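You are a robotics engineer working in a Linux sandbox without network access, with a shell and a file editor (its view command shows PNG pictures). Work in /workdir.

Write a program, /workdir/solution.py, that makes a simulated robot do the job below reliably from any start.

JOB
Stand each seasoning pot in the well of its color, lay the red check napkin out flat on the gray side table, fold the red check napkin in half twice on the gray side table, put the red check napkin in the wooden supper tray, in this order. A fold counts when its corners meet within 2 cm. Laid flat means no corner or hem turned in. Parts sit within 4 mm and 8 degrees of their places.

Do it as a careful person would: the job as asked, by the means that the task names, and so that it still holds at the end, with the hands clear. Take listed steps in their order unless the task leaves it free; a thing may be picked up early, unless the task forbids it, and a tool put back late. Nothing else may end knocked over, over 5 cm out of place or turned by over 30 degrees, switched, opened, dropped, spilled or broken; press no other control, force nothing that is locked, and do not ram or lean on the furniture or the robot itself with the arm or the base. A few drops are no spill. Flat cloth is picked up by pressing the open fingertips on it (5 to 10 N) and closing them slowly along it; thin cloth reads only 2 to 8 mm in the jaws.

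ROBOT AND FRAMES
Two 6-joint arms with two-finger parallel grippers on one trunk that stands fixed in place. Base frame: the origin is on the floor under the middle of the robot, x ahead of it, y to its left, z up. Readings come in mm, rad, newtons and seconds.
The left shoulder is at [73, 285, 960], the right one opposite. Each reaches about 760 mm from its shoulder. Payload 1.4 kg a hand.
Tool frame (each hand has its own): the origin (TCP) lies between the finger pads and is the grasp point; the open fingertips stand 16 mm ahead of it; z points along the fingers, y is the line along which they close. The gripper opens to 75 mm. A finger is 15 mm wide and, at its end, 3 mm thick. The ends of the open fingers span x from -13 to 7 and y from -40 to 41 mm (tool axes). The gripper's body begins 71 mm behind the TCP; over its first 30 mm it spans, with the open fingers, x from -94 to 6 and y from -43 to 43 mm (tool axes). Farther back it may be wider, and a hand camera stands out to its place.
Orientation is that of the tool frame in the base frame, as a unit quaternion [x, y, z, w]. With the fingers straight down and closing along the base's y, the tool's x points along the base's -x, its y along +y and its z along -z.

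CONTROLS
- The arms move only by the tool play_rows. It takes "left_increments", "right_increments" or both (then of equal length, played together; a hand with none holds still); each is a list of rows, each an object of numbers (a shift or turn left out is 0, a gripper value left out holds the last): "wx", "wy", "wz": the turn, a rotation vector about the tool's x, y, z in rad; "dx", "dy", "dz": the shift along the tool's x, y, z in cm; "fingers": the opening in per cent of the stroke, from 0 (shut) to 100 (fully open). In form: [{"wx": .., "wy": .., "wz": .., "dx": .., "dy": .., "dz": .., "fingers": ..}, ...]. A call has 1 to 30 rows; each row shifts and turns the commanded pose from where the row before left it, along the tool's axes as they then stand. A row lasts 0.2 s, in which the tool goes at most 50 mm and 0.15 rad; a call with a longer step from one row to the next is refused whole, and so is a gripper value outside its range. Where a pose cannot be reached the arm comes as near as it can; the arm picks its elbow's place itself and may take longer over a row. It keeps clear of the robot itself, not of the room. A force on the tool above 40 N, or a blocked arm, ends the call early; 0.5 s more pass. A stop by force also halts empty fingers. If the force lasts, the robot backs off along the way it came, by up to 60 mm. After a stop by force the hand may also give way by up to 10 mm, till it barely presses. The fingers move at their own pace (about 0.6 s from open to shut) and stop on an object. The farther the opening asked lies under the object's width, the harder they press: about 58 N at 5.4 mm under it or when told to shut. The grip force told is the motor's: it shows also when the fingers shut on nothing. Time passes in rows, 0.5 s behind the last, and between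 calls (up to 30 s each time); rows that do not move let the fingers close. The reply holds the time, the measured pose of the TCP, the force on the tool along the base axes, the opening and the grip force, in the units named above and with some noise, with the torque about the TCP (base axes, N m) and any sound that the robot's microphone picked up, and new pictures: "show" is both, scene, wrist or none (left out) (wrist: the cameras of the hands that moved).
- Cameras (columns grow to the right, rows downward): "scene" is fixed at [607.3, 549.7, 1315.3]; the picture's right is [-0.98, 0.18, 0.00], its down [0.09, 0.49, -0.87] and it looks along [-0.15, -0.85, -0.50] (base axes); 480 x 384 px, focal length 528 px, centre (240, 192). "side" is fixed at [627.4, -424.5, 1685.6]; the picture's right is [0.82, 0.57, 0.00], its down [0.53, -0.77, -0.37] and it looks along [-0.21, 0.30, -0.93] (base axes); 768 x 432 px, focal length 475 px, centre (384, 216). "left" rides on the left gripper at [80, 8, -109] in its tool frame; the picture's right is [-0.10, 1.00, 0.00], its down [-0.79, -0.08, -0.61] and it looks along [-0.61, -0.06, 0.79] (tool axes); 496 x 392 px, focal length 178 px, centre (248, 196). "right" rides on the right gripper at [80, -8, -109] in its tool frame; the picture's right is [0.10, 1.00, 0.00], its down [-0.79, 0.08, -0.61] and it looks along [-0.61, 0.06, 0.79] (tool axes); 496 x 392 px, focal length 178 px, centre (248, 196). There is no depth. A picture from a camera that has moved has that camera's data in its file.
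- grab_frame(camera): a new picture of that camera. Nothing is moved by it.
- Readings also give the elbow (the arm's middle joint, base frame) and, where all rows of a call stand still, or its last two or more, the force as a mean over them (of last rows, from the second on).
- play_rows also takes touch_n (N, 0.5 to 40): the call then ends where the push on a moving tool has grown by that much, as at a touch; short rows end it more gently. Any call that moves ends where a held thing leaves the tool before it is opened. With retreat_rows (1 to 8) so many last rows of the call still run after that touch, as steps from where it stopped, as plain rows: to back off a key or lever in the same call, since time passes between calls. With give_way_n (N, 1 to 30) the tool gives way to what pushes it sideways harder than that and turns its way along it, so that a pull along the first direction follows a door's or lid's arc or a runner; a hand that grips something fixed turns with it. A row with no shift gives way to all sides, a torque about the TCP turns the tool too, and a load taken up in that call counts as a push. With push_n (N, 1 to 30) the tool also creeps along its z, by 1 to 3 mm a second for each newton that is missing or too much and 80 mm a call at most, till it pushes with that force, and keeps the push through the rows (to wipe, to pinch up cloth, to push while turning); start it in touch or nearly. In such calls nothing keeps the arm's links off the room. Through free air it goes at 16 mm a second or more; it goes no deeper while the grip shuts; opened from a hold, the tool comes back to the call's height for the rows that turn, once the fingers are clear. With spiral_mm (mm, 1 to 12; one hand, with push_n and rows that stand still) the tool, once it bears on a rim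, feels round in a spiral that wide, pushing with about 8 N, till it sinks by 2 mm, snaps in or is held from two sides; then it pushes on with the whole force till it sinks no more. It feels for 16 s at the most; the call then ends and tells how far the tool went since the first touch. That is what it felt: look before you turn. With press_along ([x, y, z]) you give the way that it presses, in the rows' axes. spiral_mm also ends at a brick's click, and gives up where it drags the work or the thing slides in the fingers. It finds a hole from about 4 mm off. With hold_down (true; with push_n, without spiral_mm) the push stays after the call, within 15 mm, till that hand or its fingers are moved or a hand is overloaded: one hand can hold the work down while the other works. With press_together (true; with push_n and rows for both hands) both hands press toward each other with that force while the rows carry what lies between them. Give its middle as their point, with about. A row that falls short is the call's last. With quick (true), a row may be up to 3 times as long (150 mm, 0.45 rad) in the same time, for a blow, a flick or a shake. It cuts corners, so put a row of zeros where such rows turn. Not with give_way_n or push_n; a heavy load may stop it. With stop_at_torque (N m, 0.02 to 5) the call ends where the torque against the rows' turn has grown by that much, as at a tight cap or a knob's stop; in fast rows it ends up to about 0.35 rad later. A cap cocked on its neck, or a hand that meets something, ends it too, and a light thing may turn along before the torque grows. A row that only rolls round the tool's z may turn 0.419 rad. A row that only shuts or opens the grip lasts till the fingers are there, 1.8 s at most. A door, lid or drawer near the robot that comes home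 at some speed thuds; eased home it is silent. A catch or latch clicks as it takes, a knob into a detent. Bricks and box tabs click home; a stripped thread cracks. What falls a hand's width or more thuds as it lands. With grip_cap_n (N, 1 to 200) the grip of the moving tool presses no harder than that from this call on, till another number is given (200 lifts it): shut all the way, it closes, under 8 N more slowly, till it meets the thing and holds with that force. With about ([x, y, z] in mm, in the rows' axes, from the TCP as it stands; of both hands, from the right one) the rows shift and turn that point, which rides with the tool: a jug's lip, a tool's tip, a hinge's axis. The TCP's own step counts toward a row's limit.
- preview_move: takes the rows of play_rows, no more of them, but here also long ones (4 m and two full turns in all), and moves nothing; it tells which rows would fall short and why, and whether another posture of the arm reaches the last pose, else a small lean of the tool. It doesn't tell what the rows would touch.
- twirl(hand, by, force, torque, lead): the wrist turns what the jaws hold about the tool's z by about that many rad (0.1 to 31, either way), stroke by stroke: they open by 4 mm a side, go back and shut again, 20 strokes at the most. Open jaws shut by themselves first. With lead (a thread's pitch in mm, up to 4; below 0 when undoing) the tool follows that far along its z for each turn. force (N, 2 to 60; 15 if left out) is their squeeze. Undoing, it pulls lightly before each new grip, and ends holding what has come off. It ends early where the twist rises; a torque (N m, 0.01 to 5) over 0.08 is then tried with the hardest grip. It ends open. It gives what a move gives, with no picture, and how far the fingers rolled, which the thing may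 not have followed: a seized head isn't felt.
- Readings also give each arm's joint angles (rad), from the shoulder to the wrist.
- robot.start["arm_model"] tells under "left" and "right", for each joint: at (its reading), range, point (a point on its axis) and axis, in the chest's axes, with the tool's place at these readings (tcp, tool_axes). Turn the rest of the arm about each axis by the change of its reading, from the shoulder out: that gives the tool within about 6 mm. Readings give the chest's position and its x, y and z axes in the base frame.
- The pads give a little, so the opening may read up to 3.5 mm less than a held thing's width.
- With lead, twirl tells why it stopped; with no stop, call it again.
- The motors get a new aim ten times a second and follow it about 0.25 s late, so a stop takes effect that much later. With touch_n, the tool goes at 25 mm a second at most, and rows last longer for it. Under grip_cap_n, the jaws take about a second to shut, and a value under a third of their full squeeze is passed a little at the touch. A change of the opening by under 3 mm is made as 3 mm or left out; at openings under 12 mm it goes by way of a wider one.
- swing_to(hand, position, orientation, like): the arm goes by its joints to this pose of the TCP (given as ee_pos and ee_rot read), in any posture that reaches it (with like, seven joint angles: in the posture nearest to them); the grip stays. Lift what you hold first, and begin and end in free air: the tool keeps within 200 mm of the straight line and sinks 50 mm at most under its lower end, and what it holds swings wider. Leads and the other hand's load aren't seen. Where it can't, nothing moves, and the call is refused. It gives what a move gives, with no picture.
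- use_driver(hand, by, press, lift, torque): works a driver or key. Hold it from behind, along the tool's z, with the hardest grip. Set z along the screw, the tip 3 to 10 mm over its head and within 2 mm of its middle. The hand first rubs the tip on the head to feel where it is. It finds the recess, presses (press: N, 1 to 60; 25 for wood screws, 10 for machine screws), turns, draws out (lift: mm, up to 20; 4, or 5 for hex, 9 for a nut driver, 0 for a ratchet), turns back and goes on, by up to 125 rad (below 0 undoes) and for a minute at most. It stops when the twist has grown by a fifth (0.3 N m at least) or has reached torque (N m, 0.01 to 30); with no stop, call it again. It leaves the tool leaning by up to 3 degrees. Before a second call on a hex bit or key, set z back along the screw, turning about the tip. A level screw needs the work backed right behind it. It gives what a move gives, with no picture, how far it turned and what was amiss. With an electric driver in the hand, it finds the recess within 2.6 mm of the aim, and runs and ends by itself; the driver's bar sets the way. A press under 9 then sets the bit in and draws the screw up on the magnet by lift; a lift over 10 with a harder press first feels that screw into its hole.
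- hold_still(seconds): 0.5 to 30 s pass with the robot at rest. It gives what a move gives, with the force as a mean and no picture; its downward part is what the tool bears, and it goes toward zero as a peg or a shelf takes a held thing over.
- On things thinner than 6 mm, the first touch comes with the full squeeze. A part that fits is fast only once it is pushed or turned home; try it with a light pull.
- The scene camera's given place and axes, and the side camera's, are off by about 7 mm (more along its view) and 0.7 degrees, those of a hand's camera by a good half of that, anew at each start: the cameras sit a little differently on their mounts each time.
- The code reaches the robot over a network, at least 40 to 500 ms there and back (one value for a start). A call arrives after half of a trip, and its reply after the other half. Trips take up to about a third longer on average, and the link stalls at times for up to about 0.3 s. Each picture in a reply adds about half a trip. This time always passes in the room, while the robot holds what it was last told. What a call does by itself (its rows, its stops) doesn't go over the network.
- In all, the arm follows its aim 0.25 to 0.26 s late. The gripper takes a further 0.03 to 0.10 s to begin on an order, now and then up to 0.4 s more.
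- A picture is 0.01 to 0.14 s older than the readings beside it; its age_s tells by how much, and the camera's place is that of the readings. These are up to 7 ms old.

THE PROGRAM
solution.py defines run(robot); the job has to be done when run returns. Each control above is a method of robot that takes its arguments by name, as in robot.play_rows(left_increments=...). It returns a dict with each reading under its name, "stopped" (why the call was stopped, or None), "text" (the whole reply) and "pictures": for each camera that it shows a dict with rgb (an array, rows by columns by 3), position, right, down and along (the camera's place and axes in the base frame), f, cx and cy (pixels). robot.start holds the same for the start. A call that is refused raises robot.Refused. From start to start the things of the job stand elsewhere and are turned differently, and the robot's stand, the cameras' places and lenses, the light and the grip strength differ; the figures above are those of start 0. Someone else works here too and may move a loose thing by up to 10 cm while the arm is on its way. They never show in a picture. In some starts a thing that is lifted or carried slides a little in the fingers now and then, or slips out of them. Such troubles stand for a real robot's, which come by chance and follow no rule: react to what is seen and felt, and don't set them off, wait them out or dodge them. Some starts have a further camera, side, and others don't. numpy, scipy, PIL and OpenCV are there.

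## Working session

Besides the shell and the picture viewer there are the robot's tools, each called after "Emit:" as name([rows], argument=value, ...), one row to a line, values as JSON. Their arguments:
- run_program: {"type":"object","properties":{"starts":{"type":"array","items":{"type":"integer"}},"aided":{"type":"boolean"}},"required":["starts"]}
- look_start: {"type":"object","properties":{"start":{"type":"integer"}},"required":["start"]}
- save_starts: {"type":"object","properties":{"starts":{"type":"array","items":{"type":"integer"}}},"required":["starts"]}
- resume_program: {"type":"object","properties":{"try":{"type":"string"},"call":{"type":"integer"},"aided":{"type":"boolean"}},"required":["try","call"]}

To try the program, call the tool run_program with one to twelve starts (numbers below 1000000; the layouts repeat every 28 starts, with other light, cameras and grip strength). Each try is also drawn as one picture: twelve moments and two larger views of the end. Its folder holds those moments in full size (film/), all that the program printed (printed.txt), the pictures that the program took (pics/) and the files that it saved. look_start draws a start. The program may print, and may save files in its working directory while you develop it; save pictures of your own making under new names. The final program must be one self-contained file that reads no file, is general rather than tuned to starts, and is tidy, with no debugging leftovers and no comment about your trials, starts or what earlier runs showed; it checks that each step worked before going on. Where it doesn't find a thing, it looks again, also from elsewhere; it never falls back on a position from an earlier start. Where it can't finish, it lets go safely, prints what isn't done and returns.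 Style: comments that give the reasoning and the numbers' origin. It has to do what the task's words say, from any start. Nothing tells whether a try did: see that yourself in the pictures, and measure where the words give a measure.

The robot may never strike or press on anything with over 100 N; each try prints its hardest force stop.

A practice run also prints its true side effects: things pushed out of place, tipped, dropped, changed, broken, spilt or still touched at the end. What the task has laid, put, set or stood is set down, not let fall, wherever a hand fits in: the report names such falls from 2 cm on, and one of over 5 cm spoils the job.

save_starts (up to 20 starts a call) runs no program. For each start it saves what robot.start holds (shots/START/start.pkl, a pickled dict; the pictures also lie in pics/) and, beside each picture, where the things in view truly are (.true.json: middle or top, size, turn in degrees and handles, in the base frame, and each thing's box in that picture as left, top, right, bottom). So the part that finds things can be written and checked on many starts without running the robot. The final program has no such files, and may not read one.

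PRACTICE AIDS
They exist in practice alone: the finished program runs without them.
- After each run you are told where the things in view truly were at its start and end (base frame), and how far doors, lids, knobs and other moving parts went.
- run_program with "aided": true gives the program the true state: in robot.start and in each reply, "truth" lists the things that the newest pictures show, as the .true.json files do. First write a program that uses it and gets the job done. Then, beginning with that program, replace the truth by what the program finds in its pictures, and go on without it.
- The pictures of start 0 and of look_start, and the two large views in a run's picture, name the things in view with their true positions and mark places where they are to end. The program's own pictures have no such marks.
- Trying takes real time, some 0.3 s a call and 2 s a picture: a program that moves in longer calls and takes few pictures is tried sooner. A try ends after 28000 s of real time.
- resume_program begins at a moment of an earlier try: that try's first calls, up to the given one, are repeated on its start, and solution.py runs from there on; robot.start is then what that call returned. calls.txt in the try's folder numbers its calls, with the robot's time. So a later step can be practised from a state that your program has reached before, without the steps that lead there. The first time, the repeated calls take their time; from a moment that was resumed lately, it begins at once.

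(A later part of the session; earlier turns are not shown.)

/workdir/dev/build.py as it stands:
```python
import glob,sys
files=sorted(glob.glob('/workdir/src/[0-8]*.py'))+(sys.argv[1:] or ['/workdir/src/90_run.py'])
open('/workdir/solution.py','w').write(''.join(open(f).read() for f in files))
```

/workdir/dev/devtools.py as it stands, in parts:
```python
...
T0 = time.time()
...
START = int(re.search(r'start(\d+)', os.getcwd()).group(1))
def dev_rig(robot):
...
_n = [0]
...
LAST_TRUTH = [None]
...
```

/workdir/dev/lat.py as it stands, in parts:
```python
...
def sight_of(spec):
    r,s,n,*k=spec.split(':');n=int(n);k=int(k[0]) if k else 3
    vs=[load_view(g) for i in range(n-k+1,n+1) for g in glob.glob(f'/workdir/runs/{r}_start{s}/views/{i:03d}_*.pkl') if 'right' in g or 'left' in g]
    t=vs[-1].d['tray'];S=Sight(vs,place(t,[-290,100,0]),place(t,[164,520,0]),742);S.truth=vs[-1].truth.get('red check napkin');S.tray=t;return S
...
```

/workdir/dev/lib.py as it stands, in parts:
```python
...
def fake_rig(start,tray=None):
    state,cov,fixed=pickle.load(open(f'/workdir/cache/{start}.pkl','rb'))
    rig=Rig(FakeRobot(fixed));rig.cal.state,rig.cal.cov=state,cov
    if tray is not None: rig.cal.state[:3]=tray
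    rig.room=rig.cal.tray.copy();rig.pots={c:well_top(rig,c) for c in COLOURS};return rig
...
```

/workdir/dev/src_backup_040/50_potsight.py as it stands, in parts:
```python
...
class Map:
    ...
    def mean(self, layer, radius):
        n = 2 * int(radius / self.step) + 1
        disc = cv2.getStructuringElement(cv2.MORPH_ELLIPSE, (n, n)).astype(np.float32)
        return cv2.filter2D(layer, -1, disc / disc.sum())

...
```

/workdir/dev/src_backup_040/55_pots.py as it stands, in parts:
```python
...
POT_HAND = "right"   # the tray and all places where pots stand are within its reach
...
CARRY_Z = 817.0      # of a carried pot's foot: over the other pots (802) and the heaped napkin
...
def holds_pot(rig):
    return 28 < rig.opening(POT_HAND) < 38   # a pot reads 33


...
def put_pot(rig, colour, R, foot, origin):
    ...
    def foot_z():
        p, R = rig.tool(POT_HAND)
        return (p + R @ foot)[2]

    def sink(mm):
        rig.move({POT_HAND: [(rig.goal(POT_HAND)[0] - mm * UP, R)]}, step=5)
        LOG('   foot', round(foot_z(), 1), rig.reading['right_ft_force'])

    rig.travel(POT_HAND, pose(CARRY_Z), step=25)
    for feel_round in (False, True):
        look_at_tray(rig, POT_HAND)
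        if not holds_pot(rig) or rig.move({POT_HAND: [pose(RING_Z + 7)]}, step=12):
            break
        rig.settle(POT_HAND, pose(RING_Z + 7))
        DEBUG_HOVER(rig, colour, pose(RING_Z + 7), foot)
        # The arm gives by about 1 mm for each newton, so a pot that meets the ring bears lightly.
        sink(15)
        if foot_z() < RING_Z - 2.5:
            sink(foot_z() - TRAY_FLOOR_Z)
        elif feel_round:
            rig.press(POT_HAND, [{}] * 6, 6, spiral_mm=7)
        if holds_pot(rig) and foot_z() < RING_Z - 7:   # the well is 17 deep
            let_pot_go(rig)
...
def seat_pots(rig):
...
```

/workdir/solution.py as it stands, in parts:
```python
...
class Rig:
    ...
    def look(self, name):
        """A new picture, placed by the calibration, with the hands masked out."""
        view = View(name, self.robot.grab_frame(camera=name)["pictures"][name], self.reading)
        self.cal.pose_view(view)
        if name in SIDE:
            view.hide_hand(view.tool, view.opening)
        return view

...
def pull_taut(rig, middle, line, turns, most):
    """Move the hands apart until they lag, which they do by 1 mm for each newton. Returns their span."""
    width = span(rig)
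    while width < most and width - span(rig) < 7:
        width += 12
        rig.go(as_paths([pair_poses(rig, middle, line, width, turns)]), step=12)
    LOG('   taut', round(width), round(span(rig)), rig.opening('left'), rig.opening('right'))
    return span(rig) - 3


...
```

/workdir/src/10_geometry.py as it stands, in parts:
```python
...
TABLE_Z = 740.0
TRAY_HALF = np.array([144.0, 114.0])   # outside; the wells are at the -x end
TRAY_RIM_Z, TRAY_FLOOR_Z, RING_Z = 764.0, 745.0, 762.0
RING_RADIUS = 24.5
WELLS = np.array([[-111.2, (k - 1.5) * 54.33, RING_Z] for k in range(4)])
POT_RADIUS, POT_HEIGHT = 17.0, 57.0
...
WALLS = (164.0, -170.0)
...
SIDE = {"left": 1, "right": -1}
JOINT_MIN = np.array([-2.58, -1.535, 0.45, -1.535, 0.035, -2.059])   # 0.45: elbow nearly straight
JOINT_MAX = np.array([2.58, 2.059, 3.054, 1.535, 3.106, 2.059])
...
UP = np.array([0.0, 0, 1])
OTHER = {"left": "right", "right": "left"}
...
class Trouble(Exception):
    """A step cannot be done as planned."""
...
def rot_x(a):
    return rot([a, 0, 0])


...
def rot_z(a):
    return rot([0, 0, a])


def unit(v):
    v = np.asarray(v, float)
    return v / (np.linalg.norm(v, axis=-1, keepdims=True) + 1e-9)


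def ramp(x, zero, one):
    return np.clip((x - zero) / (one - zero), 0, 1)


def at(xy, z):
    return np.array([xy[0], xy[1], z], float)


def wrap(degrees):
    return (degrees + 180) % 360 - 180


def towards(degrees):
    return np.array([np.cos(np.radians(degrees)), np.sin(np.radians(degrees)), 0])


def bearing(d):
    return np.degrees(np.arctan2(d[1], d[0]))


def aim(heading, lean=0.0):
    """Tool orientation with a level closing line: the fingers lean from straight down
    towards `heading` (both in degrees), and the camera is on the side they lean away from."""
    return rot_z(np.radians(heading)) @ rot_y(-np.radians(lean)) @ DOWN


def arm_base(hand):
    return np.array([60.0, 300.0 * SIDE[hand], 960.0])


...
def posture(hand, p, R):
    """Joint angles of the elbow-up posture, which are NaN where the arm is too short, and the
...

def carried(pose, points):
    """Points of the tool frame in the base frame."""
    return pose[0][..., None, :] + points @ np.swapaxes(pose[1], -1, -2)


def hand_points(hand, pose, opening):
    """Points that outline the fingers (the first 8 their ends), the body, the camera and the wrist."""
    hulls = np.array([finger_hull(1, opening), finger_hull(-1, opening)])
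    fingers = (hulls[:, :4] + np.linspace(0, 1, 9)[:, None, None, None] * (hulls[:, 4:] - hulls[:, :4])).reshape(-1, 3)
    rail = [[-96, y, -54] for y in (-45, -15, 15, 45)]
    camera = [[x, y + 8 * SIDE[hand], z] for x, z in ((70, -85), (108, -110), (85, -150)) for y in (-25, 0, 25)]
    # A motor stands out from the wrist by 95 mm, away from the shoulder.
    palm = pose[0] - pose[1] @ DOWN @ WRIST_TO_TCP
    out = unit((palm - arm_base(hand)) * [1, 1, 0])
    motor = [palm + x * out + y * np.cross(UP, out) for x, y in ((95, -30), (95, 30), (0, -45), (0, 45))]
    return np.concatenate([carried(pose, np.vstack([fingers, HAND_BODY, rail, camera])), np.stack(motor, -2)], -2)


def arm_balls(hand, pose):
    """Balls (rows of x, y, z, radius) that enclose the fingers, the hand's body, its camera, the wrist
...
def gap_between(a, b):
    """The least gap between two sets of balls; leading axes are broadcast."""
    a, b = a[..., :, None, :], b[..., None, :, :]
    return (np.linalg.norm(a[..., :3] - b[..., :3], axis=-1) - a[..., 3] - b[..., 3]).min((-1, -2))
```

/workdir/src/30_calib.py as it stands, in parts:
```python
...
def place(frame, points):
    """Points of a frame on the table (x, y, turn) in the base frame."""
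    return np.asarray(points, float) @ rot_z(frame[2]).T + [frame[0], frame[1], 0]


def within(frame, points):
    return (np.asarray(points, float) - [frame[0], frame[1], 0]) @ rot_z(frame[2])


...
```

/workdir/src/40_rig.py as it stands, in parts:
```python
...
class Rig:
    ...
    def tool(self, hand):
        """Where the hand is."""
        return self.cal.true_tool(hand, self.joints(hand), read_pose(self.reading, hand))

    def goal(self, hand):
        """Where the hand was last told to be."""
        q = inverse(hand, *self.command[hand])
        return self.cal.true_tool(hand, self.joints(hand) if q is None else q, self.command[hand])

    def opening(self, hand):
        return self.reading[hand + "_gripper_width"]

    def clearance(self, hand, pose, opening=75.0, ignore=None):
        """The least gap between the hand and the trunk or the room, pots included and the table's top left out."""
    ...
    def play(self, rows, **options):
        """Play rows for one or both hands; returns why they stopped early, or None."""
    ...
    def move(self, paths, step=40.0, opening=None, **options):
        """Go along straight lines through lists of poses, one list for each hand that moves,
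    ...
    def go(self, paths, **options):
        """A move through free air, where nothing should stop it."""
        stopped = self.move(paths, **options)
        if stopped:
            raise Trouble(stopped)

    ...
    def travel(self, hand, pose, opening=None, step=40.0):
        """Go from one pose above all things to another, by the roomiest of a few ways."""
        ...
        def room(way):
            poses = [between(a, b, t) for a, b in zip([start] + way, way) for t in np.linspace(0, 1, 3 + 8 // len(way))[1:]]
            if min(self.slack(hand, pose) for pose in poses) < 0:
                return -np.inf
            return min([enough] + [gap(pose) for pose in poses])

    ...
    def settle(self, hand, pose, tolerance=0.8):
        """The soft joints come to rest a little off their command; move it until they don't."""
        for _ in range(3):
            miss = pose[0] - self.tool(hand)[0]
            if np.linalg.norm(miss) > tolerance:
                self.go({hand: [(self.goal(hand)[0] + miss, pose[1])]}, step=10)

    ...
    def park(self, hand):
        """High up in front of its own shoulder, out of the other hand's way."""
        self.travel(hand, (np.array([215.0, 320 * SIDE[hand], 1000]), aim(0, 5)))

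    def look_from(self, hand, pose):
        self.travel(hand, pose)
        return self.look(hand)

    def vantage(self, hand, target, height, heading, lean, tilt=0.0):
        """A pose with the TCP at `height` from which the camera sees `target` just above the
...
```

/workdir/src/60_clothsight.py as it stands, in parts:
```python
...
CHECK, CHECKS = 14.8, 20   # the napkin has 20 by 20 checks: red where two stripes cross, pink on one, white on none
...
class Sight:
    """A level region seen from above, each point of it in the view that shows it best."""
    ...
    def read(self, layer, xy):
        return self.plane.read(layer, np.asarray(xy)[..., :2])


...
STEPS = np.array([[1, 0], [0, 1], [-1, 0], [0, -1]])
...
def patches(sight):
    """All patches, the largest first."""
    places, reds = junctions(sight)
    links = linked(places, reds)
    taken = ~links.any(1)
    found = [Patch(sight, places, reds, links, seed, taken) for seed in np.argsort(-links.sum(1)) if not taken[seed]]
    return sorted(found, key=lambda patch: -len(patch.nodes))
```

View /workdir/v.png

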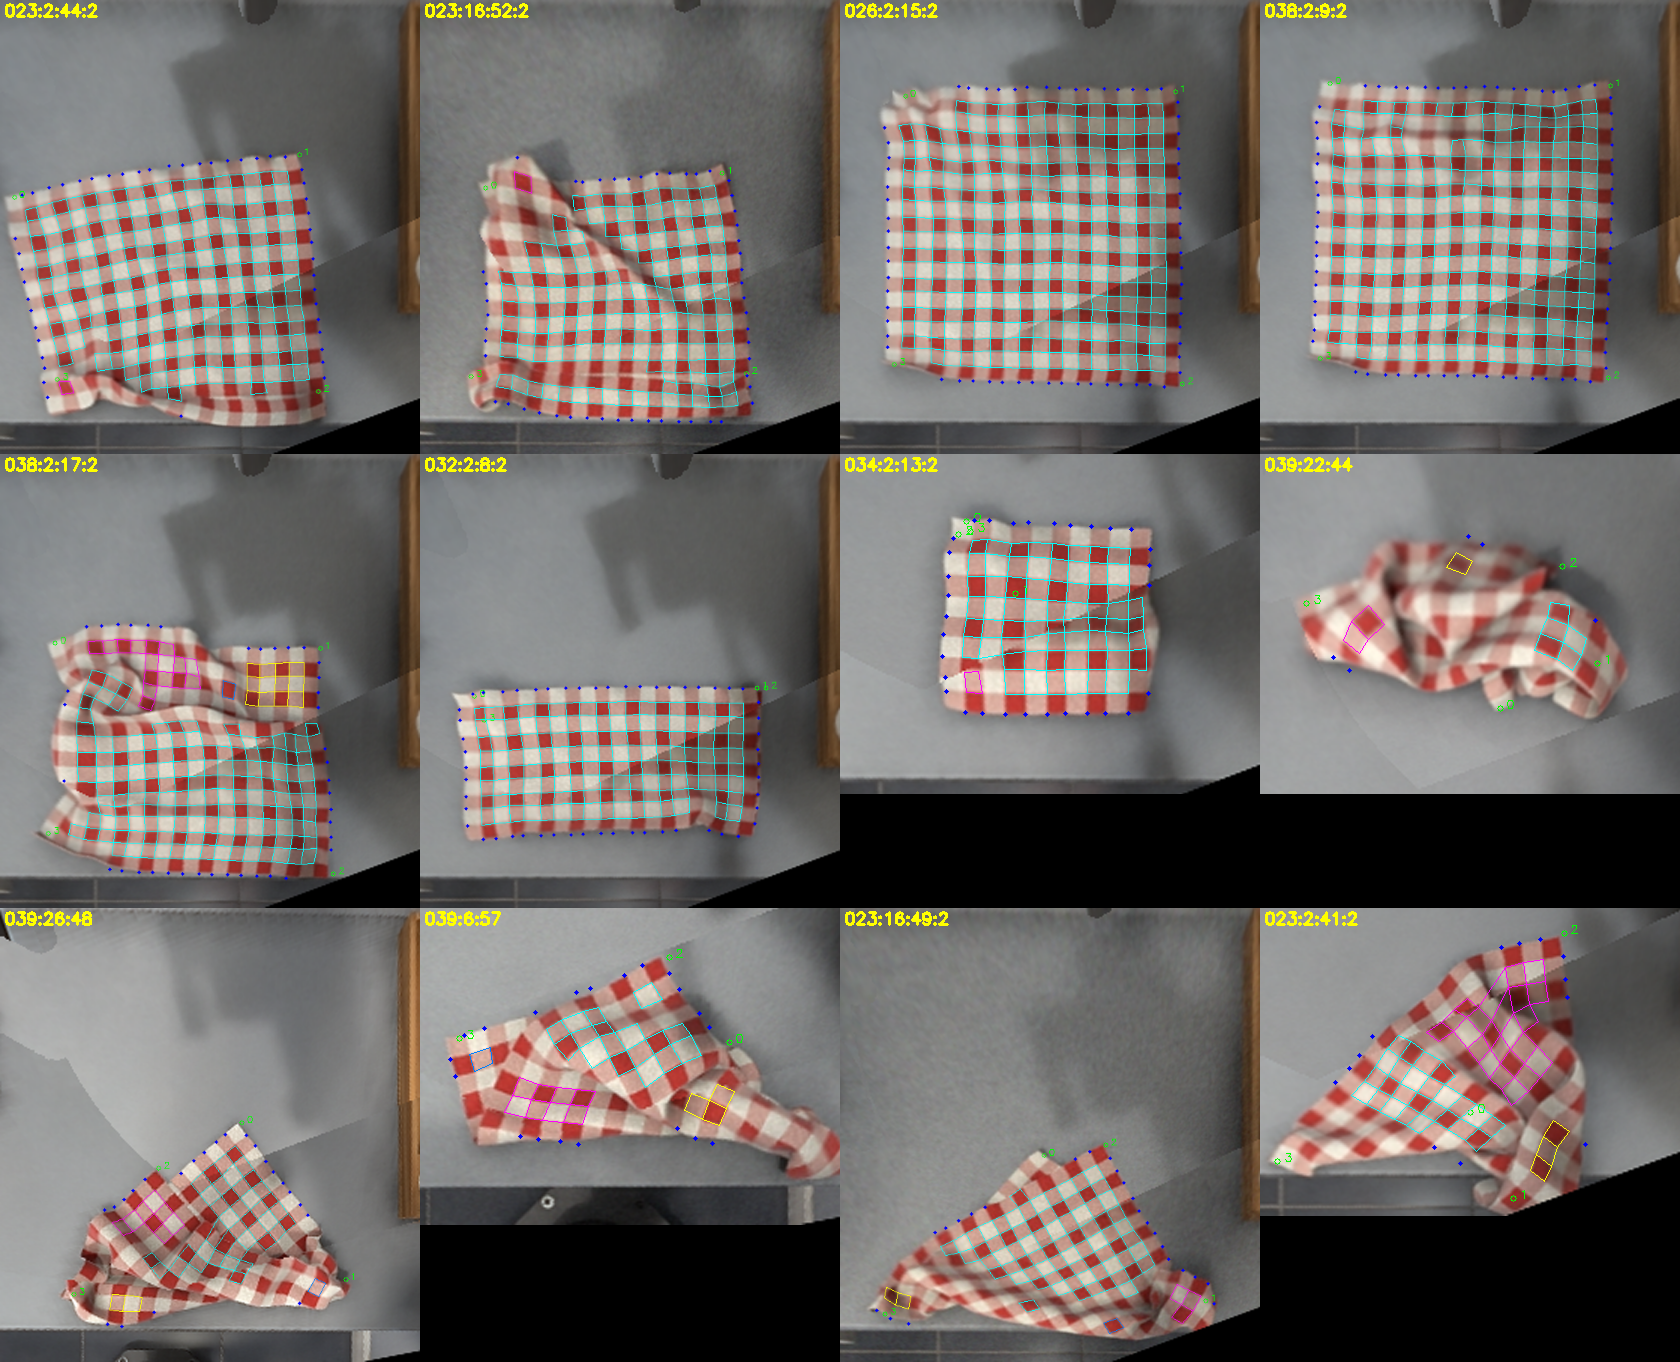

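```bash
cd /workdir; cat > src/70_clothmoves.py <<'E'


# ------------------------------------------------------------- handling cloth
TIP = np.array([6.0, 0, 16])   # the end of the fingers' edge that touches first when the hand leans
CLOTH_Z = TABLE_Z + 3
# The orientations a hand may take, as heading, lean and tilt in the frame of the cloth it holds.
# The ridge that a pinch raises runs along that frame's x at the headings 0 and 180.
ANGLE_GRID = np.mgrid[-180:180:15, 4:69:8, -30:31:15].reshape(3, -1).T
TURNS = np.array([aim(heading, lean) @ rot_x(np.radians(tilt)) for heading, lean, tilt in ANGLE_GRID])


def degrees_between(A, B):
    """The angles between all orientations of one stack and all of another."""
    return np.degrees(np.arccos(np.clip((A.reshape(-1, 9) @ B.reshape(-1, 9).T - 1) / 2, -1, 1)))


def tip(rig, hand):
    p, R = rig.tool(hand)
    return p + R @ TIP


def tip_pose(point, R):
    return point - R @ TIP, R


def outward(hand, point):
    return unit(at(point - arm_base(hand), 0))


class Station:
    """A point on the way of one or both hands: where their fingertips are, how the cloth between
    the fingers is turned, how much it matters that they don't twist it, and whether both
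    fingertips have to bear on the table."""

    def __init__(self, tips, frame, care=1.0, level=False):
        self.tips, self.frame, self.care, self.level = tips, frame, care, level

    def shifted(self, by):
        return Station({hand: point + by for hand, point in self.tips.items()}, self.frame, self.care)

    def choices(self, rig, hand, opening):
        """The orientations that the arm reaches and that have room, and their costs."""
        k = np.flatnonzero((ANGLE_GRID[:, 2] == 0) | (not self.level))
        q = posture(hand, *tip_pose(self.tips[hand], self.frame @ TURNS[k]))[0]
        reached = np.minimum(q - JOINT_MIN, JOINT_MAX - q).min(1) > 0.1
        k, elbow = k[reached], q[reached, 2]
        pose = tip_pose(self.tips[hand], self.frame @ TURNS[k])
        gap = np.minimum(rig.clearance(hand, pose, opening), over_work(rig, hand_points(hand, pose, opening)))
        twist = np.degrees(np.arccos(abs(TURNS[k, 1, 1])))
        cost = (self.care * (twist / 20) ** 2 + ((ANGLE_GRID[k, 1] - 12) / 30) ** 2
                + 4 * ramp(elbow, 0.85, 0.55) + 4 * ramp(gap, 16, 4))
        return pose[1][gap > 4], cost[gap > 4]


def over_work(rig, points):
    """The least gap between a hand's points and the tray's walls or, but for the fingers, the table."""
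    u, v, z = np.moveaxis(within(rig.cal.tray, points), -1, 0)
    outside = np.maximum(abs(u) - TRAY_HALF[0], abs(v) - TRAY_HALF[1])
    inside = np.minimum(BAY_HALF[0] - abs(u - BAY[0]), BAY_HALF[1] - abs(v))
    return np.minimum(np.max([outside, inside, z - TRAY_RIM_Z], 0).min(-1), z[..., FINGER_POINTS:].min(-1) - CLOTH_Z)


def plan_way(rig, stations, opening, held=False):
    """Poses for each hand at all stations, and their cost; None if there is no such way.
    With `held`, the way goes on from the hands' present orientations.

    Each hand's cheapest chain of orientations is found by dynamic programming. The hands take
    turns at it, each keeping clear of the other's last chain."""
    hands = list(stations[0].tips)
    choices = {}
    for i in np.argsort([not station.level for station in stations], kind="stable"):
        for hand in hands:
            choices[hand, i] = stations[i].choices(rig, hand, opening)
            if not len(choices[hand, i][0]):
                return None
    balls = {(hand, i): arm_balls(hand, tip_pose(stations[i].tips[hand], R)) for (hand, i), (R, _) in choices.items()}
    chains, costs = {}, {}
    for hand in hands * len(hands):
        total, before, back = np.zeros(1), rig.goal(hand)[1][None] if held else None, []
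        for i in range(len(stations)):
            R, cost = choices[hand, i]
            if len(hands) == 2:
                other = balls[OTHER[hand], i]
                # At first the other hand is only known to need room round its fingertips.
                other = other[chains[OTHER[hand]][i]] if OTHER[hand] in chains else other[0, :1] + [0, 0, 40, 30]
                gap = gap_between(balls[hand, i], other)
                cost = cost + 4 * ramp(gap, 20, 0) + np.maximum(-gap, 0) * 2 + 1e3 * (gap < -6)
            turn = np.zeros((1, len(R))) if before is None else degrees_between(before, R)
            ways = total[:, None] + (turn / 20) ** 2 + 1e3 * (turn > 50)
            back.append(ways.argmin(0))
            total, before = ways.min(0) + cost, R
        chain = [total.argmin()]
        for choice in back[:0:-1]:
            chain.append(choice[chain[-1]])
        chains[hand], costs[hand] = chain[::-1], total.min()
    if costs[hands[-1]] > 1e3:
        return None
    return sum(costs.values()) % 1e3, [{hand: tip_pose(station.tips[hand], choices[hand, i][0][chains[hand][i]])
                                        for hand in hands} for i, station in enumerate(stations)]


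def follow(rig, way, step=20):
    """Go through these poses. If the cloth slips from one hand, the other still has to set it down."""
    while way:
        stopped = rig.move({hand: [poses[hand] for poses in way] for hand in way[0]}, step=step)
        if not stopped:
            return
        if "left the tool" not in stopped:
            raise Trouble(stopped)
        far = [sum(np.linalg.norm(rig.tool(hand)[0] - poses[hand][0]) for hand in poses) for poses in way]
        way = way[min(np.argmin(far) + 1, len(way) - 1):]


def press_way(hand, point, R):
    """Leaning fingers skid outwards under a push straight down; a push that leans back as much doesn't."""
    out = outward(hand, point)
    return unit(-UP - out * np.tan(0.8 * np.arcsin(R[:, 2] @ out)))


def press_cloth(rig, hand, rows, newtons):
    R = rig.tool(hand)[1]
    way = press_way(hand, tip(rig, hand), R)
    rig.play({hand: rows}, push_n=-newtons * way[2], press_along=(way @ R).tolist())


def holds_cloth(rig, hand):
    return rig.opening(hand) > 0.4   # empty fingers read 0, one thickness about 1


def pinch(rig, hand, pose, opening, newtons=6.0):
    """From above, press the open fingertips on the cloth, shut them and lift a little. True if they hold it."""
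    point, R = pose[0] + pose[1] @ TIP, pose[1]
    way = press_way(hand, point, R)
    near = tip_pose(point + 5 * way / way[2], R)
    for harder in (0, 3):
        rig.go({hand: [(near[0] + 25 * UP, R)]}, opening=opening + 3 * harder)
        rig.go({hand: [near]}, step=12)
        rig.settle(hand, near, 1.5)
        press_cloth(rig, hand, [{}] * 5, newtons + harder)
        LOG('   pressed', hand, within(rig.room, point)[:2], ANGLES(R), tip(rig, hand) - point)
        strokes = np.linspace(rig.opening(hand) / 0.75, 0, int(opening / 11) + 1)[1:]
        press_cloth(rig, hand, [{"fingers": min(f, 100)} for f in strokes], newtons + harder)
        rig.move({hand: [tip_pose(tip(rig, hand) + 8 * UP, R)]}, step=10)
        LOG('   pinched', tip(rig, hand) - point, 'w', rig.opening(hand), 't', rig.reading['t'])
        if holds_cloth(rig, hand):
            return True
    return False


def unpinch(rig, hand, opening, away):
    """The pinch in reverse, which irons its ridge out. The finger towards `away` does all the moving."""
    R = rig.tool(hand)[1]
    press_cloth(rig, hand, [{}] * 4, 5)
    step = 0.1 * opening / 2 / 3 * np.sign(R[:, 1] @ away)
    press_cloth(rig, hand, [{"fingers": f, "dy": step} for f in np.linspace(0, opening / 0.75, 4)[1:]], 5)


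def withdraw(rig, hands):
    """Draw open fingers back along themselves, and up."""
    paths = {}
    for hand in hands:
        p, R = rig.tool(hand)
        back = p - 25 * R[:, 2] + 10 * UP
        paths[hand] = [(back, R), (back - 25 * outward(hand, p) + max(0, 835 - back[2]) * UP, R)]
    rig.go(paths, step=20)
E
cat > src/75_spread.py <<'E'


# ------------------------------------------------------- spreading the napkin
TABLE_FRONT = -250.0      # in the room's frame, as are all places below
FREE_MIDDLES = (313, 335, 352)   # y of the napkin's middle: between the tray and the neighbours, or more to the left
HANG_Z = 1040.0           # the napkin's length over the table
PINCH_OPENING = 44.0
CORNER_INSET = 55.0       # a pinch nearer to a corner leaves it curled
# The ways of the fingertips (x, height) that lay a hanging napkin down, away from the robot (1) or
# towards it (-1). They go farther than its length, so that its trailing hem is dragged straight.
LAYING = {1: ((-245, 297), (-193, 262), (-128, 222), (-58, 150), (7, 55), (42, 5)),
          -1: ((50, 297), (55, 215), (-5, 190), (-75, 155), (-150, 105), (-220, 45), (-290, 15))}
HEAP_LAYING = ((45, 297), (50, 215), (0, 175), (-80, 125), (-150, 60), (-200, 12))


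def survey_cloth(rig):
    """Three views cover the free table without the hand in the way."""
    rig.park("left")
    rig.grip({"right": 75})
    poses = [rig.vantage("right", place(rig.room, [x, 325, TABLE_Z]), 960, heading, 0)
             for x, heading in ((-150, 5), (-40, 10), (70, 15))]
    views = [rig.look_from("right", pose) for pose in poses if pose]
    rig.park("right")
    return Sight(views, place(rig.room, [-290, 100, 0]), place(rig.room, [WALLS[0], 520, 0]), CLOTH_Z - 1)


class Hold:
    """Two points to pinch. The napkin is laid down with the side `out` ahead."""

    def __init__(self, merit, points, out, on_hem):
        self.merit, self.out, self.on_hem = merit, unit(at(out, 0)), on_hem
        self.points = [at(point, CLOTH_Z) for point in points]


def on_table(rig, points):
    return points[within(rig.room, np.c_[points, 0 * points[:, 0]])[:, 0] > TABLE_FRONT + 20]


def hem_holds(rig, sight, found):
    """Holds on hems that lie in the open. Where a hem runs into folds, the cloth that lies
    in its line is probably more of it."""
    cloth = on_table(rig, sight.points)
    for patch in found:
        for k, hem in enumerate(patch.hems):
            if len(hem) < 4:
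                continue
            out = unit(np.mean([STEPS[k] @ patch.nodes[index][1] for index in hem], 0))
            along = np.array([-out[1], out[0]])
            places = np.array(sorted((patch.nodes[index][0] for index in hem), key=lambda p: p @ along))
            line = cloth[abs((cloth - places.mean(0)) @ out) < 14]
            if len(on_table(rig, places)) < 4:
                continue
            ends, corners = [], []
            for sign in (-1, 1):
                side = patch.hems[(k + sign) % 4]
                end = max(hem, key=lambda index: STEPS[(k + sign) % 4] @ index)
                missing = STEPS[(k + sign) % 4] @ np.subtract(side[0], end) if len(side) > 1 else 99
                corners.append(0 <= missing < 5)
                ends.append(sign * patch.nodes[end][0] @ along + CHECK * (1 + missing) - CORNER_INSET if corners[-1]
                            else (sign * line @ along).max() - 22)
            ends, corners = np.array(ends), np.array(corners)
            spare = ends.sum() - (CHECK * CHECKS - 2 * CORNER_INSET)
            if spare > 0 and not corners.all():
                ends -= spare * ~corners / (~corners).sum()
            ends += corners * np.clip(135 - ends.sum(), 0, 20) / max(corners.sum(), 1)
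            points = []
            for s in ends * [-1, 1]:
                near = line[abs(line @ along - s) < 12]
                if (places[0] @ along - CHECK < s < places[-1] @ along + CHECK) or not len(near):
                    points.append(s * along + np.interp(s, places @ along, places @ out) * out)
                else:
                    points.append(near.mean(0))
            if ends.sum() > 95 and len(on_table(rig, np.array(points))) == 2:
                yield Hold(CHECK * len(hem) + 0.5 * ends.sum() + 25 * corners.sum(), points, out, True)


def heap_holds(rig, sight):
    """Holds on opposite ends of whatever lies there."""
    cloth = on_table(rig, sight.points)
    for line in range(30, 151, 15):
        s = cloth @ towards(line)[:2]
        ends = [cloth[abs(sign * s - (sign * s).max() + 31) < 19].mean(0) for sign in (-1, 1)]
        across = np.cross(UP, at(ends[1] - ends[0], 0))
        yield Hold(0.5 * np.linalg.norm(across), ends, across, False)


def pair(rig, middle, line, width, **options):
    """A station with both hands on a level line of this bearing, from the right hand to the left one."""
    return Station({hand: middle + SIDE[hand] * width / 2 * towards(line) for hand in SIDE},
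                   rot_z(np.radians(line - 90)), **options)


def laying(rig, hold, lead, y, width):
    """The stations from where the napkin hangs to where it is let go."""
    way = LAYING[lead] if hold.on_hem else HEAP_LAYING
    return [pair(rig, place(rig.room, [x, y, CLOTH_Z + z]), 90 + np.degrees(rig.room[2]), width,
                 care=(0.4 + ramp(z, 200, 50)) * (1 if hold.on_hem else 0.05), level=z < 8) for x, z in way]


def plan_spread(rig, hold, lead, y):
    """The whole way for one hold: over it, on it, up, round until the hands are side by side, and down."""
    line = bearing(np.cross(UP, lead * hold.out))
    right, left = sorted(hold.points, key=lambda point: point @ towards(line))
    middle, line, width = (left + right) / 2, bearing(left - right), np.linalg.norm(left - right)
    down = laying(rig, hold, lead, y, width)
    top, turn = sum(down[0].tips.values()) / 2, wrap(90 + np.degrees(rig.room[2]) - line)
    if abs(turn) > 115:
        return None
    care = 1 if hold.on_hem else 0.02
    grip = pair(rig, middle, line, width, care=3 * care, level=True)
    up = [pair(rig, at(middle + s * (top - middle), z), line + s * turn, width, care=0.4 * care)
          for s, z in ((0, 810), (0.15, 890), (0.45, 960), (0.75, 1015))]
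    return plan_way(rig, [grip.shifted(85 * UP), grip] + up + down, PINCH_OPENING)


def span(rig):
    return np.linalg.norm(tip(rig, "left") - tip(rig, "right"))


def pull_taut(rig, hold, lead, y):
    """Move the hands apart until they lag, which they do by 1 mm for each newton. Returns their span."""
    width = span(rig)
    while width < 330 and width - span(rig) < 7 and all(holds_cloth(rig, hand) for hand in SIDE):
        width += 12
        plan = plan_way(rig, laying(rig, hold, lead, y, width)[:1], 10, held=True)
        if not plan:
            break
        follow(rig, plan[1], step=12)
    LOG('   taut', round(width), round(span(rig)), rig.opening('left'), rig.opening('right'))
    return span(rig) - 3


def take(rig, way, opening):
    """Pinch with each hand of a planned way. If one fails, both let go."""
    for hand, pose in way[1].items():
        rig.travel(hand, way[0][hand], opening=opening)
        if not pinch(rig, hand, pose, opening):
            rig.grip({hand: opening for hand in way[1]})
            withdraw(rig, [hand for hand in way[1] if tip(rig, hand)[2] < 800])
            return False
    return True


def spread(rig, hold, lead, y, way):
    """Lift the napkin by this hold, stretch it and lay it down."""
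    if not take(rig, way, PINCH_OPENING):
        return
    follow(rig, way[2:7], step=25)
    width = pull_taut(rig, hold, lead, y)
    DEBUG_LOOK(rig, 'taut')
    down = None
    while not down and width > 90:
        down = plan_way(rig, laying(rig, hold, lead, y, width), PINCH_OPENING, held=True)
        width -= 25
    follow(rig, down[1] if down else way[6:], step=15)
    DEBUG_LOOK(rig, 'low')
    if lead > 0:
        for hand in SIDE:
            unpinch(rig, hand, PINCH_OPENING - 6, SIDE[hand] * towards(90))
    else:
        rig.grip({hand: 36 for hand in SIDE})
    withdraw(rig, SIDE)


def choose_spread(rig, sight, found, liking):
    """The most promising of the holds that the arms can manage, with its direction, place and way."""
    options = [(hold.merit + liking[lead] + 40 * lead * hold.out[0], hold, lead)
               for hold in hem_holds(rig, sight, found) for lead in (1, -1)]
    options += [(hold.merit, hold, -1) for hold in heap_holds(rig, sight)]
    best = (-np.inf,)
    for merit, hold, lead in sorted(options, key=lambda option: -option[0]):
        for y in FREE_MIDDLES if merit - 25 > best[0] else ():
            plan = plan_spread(rig, hold, lead, y)
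            LOG('   option', round(merit), hold.on_hem, lead, y, [within(rig.room, p)[:2].round().tolist() for p in hold.points], plan and round(plan[0]))
            if plan and merit - plan[0] > best[0]:
                best = merit - plan[0], hold, lead, y, plan[1]
            if plan and plan[0] < 70:
                break
    return best[1:]
E
python3 - <<'E'
g=open('/workdir/src/10_geometry.py').read()
g=g.replace("RING_RADIUS = 24.5\n","BAY, BAY_HALF = np.array([27.0, 0, TRAY_FLOOR_Z]), np.array([109.0, 106.0])   # the compartment beside the wells\nRING_RADIUS = 24.5\n")
g=g.replace('''def carried(pose''','''FINGER_POINTS = 32


def carried(pose''').replace("Points that outline the fingers (the first 8 their ends), the body","Points that outline the fingers (the first FINGER_POINTS their ends), the body")
open('/workdir/src/10_geometry.py','w').write(g)
E
cd dev; cat > t27.py <<'E'
from lat import *
import time,lib
def LOG(*a): print(*a)
lib.LOG=LOG
def ANGLES(R):
    d = R @ [0, 1, 0]; return int(round(np.degrees(np.arctan2(-d[0], d[1])))), int(round(np.degrees(np.arccos(-R[2, 2])))), int(round(np.degrees(np.arcsin(R[2,1]))))
for a in sys.argv[1:]:
    S=sight_of(a);rig=fake_rig(int(a.split(':')[1]),tray=S.tray);t=time.time()
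    print(a);b=choose_spread(rig,S,patches(S),{1:40,-1:0});print(round(time.time()-t,1),'s')
    if b:
        for h in SIDE: print('  ',h,[ANGLES(p[h][1]) for p in b[3]])
E
python3 t27.py 039:25:44 039:8:36 039:14:36 039:26:48 039:6:57 023:16:52:2 023:2:44:2
```

```text
039:25:44
   option 88 False -1 313 [[-17.0, 242.0], [-52.0, 414.0]] 23
0.5 s
   left [(-18, 36, 0), (-18, 36, 0), (-18, 36, 0), (-14, 39, -12), (-15, 51, -21), (-24, 64, -14), (-28, 71, -11), (-27, 64, -14), (-22, 51, -21), (-15, 40, -26), (-11, 36, -28), (-11, 36, -28)]
   right [(27, 20, 0), (27, 20, 0), (27, 20, 0), (35, 25, -14), (40, 36, -28), (33, 40, -26), (26, 46, -24), (30, 40, -26), (34, 36, -28), (34, 36, -28), (34, 36, -28), (34, 36, -28)]
039:8:36
   option 86 False -1 313 [[19.0, 296.0], [97.0, 449.0]] 31
   option 85 False -1 313 [[24.0, 295.0], [86.0, 453.0]] 28
   option 83 False -1 313 [[17.0, 299.0], [105.0, 440.0]] None
   option 83 False -1 335 [[17.0, 299.0], [105.0, 440.0]] None
   option 83 False -1 352 [[17.0, 299.0], [105.0, 440.0]] None
   option 82 False -1 313 [[14.0, 299.0], [104.0, 436.0]] None
   option 82 False -1 335 [[14.0, 299.0], [104.0, 436.0]] None
   option 82 False -1 352 [[14.0, 299.0], [104.0, 436.0]] None
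   option 82 False -1 313 [[33.0, 299.0], [76.0, 457.0]] 27
0.9 s
   left [(-7, 52, 0), (-7, 44, 0), (-7, 52, 0), (-4, 52, 0), (-9, 54, -9), (-15, 58, -18), (-10, 58, -18), (-7, 51, -21), (-1, 40, -26), (3, 36, -28), (3, 36, -28), (3, 36, -28)]
   right [(-7, 36, 0), (-7, 36, 0), (-15, 31, 13), (-18, 40, 26), (-12, 40, 26), (-17, 46, 24), (-9, 51, 21), (-15, 40, 26), (-19, 36, 28), (-19, 36, 28), (-19, 36, 28), (-19, 36, 28)]
039:14:36
   option 104 False -1 313 [[-1.0, 286.0], [107.0, 463.0]] 23
0.5 s
   left [(13, 52, 0), (13, 44, 0), (13, 52, 0), (3, 52, 0), (-2, 52, 0), (0, 51, -21), (-7, 51, -21), (-4, 46, -24), (8, 31, -13), (10, 25, -14), (10, 25, -14), (10, 25, -14)]
   right [(-32, 12, 0), (-32, 12, 0), (-32, 12, 0), (-27, 20, 0), (-27, 25, 14), (-27, 36, 28), (-34, 36, 28), (-34, 36, 28), (-34, 36, 28), (-34, 36, 28), (-34, 36, 28), (-34, 36, 28)]
039:26:48
   option 275 True 1 313 [[-206.0, 188.0], [-97.0, 266.0]] 37
0.5 s
   left [(-54, 44, 0), (-54, 44, 0), (-50, 46, -11), (-40, 39, -12), (-24, 39, -12), (-21, 31, -13), (-5, 25, -14), (-5, 25, -14), (-7, 31, -13), (-7, 31, -13), (-9, 39, -12), (-15, 44, 0)]
   right [(-53, 16, 15), (-54, 4, 0), (-54, 4, 0), (-46, 12, 0), (-30, 12, 0), (-14, 12, 0), (0, 20, 0), (0, 12, 0), (0, 12, 0), (0, 12, 0), (0, 12, 0), (0, 20, 0)]
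039:6:57
   option 188 True -1 313 [[-204.0, 402.0], [-223.0, 235.0]] 82
   option 188 True -1 335 [[-204.0, 402.0], [-223.0, 235.0]] 78
   option 188 True -1 352 [[-204.0, 402.0], [-223.0, 235.0]] 68
   option 150 True 1 313 [[-204.0, 402.0], [-223.0, 235.0]] None
   option 150 True 1 335 [[-204.0, 402.0], [-223.0, 235.0]] None
   option 150 True 1 352 [[-204.0, 402.0], [-223.0, 235.0]] None
1.8 s
   left [(-8, 16, -15), (-7, 4, 0), (-8, 16, -15), (-9, 19, -15), (-9, 25, -14), (-9, 31, -13), (-9, 39, -12), (-7, 31, -13), (-5, 25, -14), (-3, 19, -15), (-3, 19, -15), (-16, 16, -15), (-48, 30, -30)]
   right [(158, 12, 0), (158, 12, 0), (158, 12, 0), (144, 12, 0), (146, 4, 0), (132, 16, -15), (132, 30, -30), (132, 30, -30), (134, 16, -15), (150, 4, 0), (150, 12, 0), (150, 28, 0), (145, 46, 11)]
023:16:52:2
   option 404 True 1 313 [[-203.0, 205.0], [-60.0, 218.0]] 43
0.8 s
   left [(-85, 60, 0), (-70, 44, 0), (-67, 54, -9), (-53, 46, -11), (-41, 39, -12), (-29, 31, -13), (-21, 25, -14), (-6, 25, -14), (-6, 25, -14), (-8, 31, -13), (-10, 39, -12), (-16, 44, 0)]
   right [(-85, 4, 0), (-85, 4, 0), (-85, 4, 0), (-73, 4, 0), (-47, 12, 0), (-37, 20, 0), (-16, 20, 0), (-1, 20, 0), (-1, 20, 0), (-1, 20, 0), (-1, 28, 0), (-1, 36, 0)]
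023:2:44:2
   option 503 True 1 313 [[-11.0, 272.0], [-36.0, 455.0]] 5
1.2 s
   left [(8, 20, 0), (8, 20, 0), (8, 20, 0), (7, 20, 0), (4, 20, 0), (2, 20, 0), (0, 28, 0), (0, 20, 0), (0, 20, 0), (0, 20, 0), (0, 28, 0), (0, 36, 0)]
   right [(8, 20, 0), (8, 12, 0), (8, 12, 0), (7, 12, 0), (4, 12, 0), (2, 12, 0), (0, 20, 0), (0, 20, 0), (0, 20, 0), (0, 20, 0), (0, 20, 0), (0, 20, 0)]
```

```bash
cd /workdir; python3 - <<'E'
s=open('src/55_pots.py').read()
s=s.replace("    rig.travel(POT_HAND, pose(CARRY_Z), step=25)\n    for feel_round","    try:\n        rig.travel(POT_HAND, pose(CARRY_Z), step=25)\n    except Trouble:\n        if not holds_pot(rig):\n            return False\n        raise\n    for feel_round")
open('src/55_pots.py','w').write(s)
E
cat > dev/cloth3.py <<'E'


def W(rig, x, y, z): return place(rig.room, [x, y, z])
def NAP(rig, tag=''):
    t = {t['name']: t for t in LAST_TRUTH[0] or [] if 'centre' in t}.get('red check napkin')
    if t is None: LOG('   NAP', tag, None); return
    c = np.array(t['own_corners'], float); rig.corners = c; rig.open = t.get('lies_open') or 0
    LOG('NAP', tag, 'view', _n[0], (c - at(rig.room, 0)).round().astype(int).tolist(), t.get('lies_open'), t.get('top_z'), 'sides', np.linalg.norm(c - np.roll(c, 1, 0), axis=1).round().astype(int).tolist(), 't', rig.reading['t'], 'real', round(time.time() - T0), 'call', _calls[0])
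    return c
def DEBUG_LOOK(rig, tag):
    rig.look('scene'); NAP(rig, tag)
_calls = [0]
def dev_start(robot):
    rig = dev_rig(robot)
    if robot.start['t'] == 0:
        seat_pots(rig); rig.park('right')
        pickle.dump((rig.cal.state, rig.cal.cov, rig.fixed), open(f'/workdir/cache/{START}.pkl', 'wb'))
    rig.handled = None; rig.grip({'right': 75}, grip_cap_n=200)
    LOG('CLOTH'); return rig
E
cat > dev/e20.py <<'E'
def run(robot):
    rig = dev_start(robot); hist = []; last = None
    for op in range(7):
        sight = survey_cloth(rig); found = patches(sight); NAP(rig, f'op{op}'); hist.append(rig.open)
        LOG('   patches', [len(p.nodes) for p in found], found and [len(h) for h in found[0].hems])
        if (rig.open > 0.92 and last == 1) or op == 6: break
        liking = {1: 40, -1: 0} if last != 1 or hist[-1] > hist[-2] + 0.1 else {1: -80, -1: 0}
        choice = choose_spread(rig, sight, found, liking)
        if not choice: hist.append('noplan'); break
        last = choice[1]; hist.append(('hem' if choice[0].on_hem else 'heap') + '%+d' % last)
        LOG('OP', hist[-1], choice[2], [within(rig.room, p)[:2].round().tolist() for p in choice[0].points])
        try: spread(rig, *choice)
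        except Trouble as e: LOG('TROUBLE', e); hist.append(str(e)); break
    print(hist)
E
python3 dev/build.py dev/devtools.py dev/cloth3.py dev/e20.py; python3 -c "import ast;ast.parse(open('/workdir/solution.py').read())"
```

```text
(no output)
```

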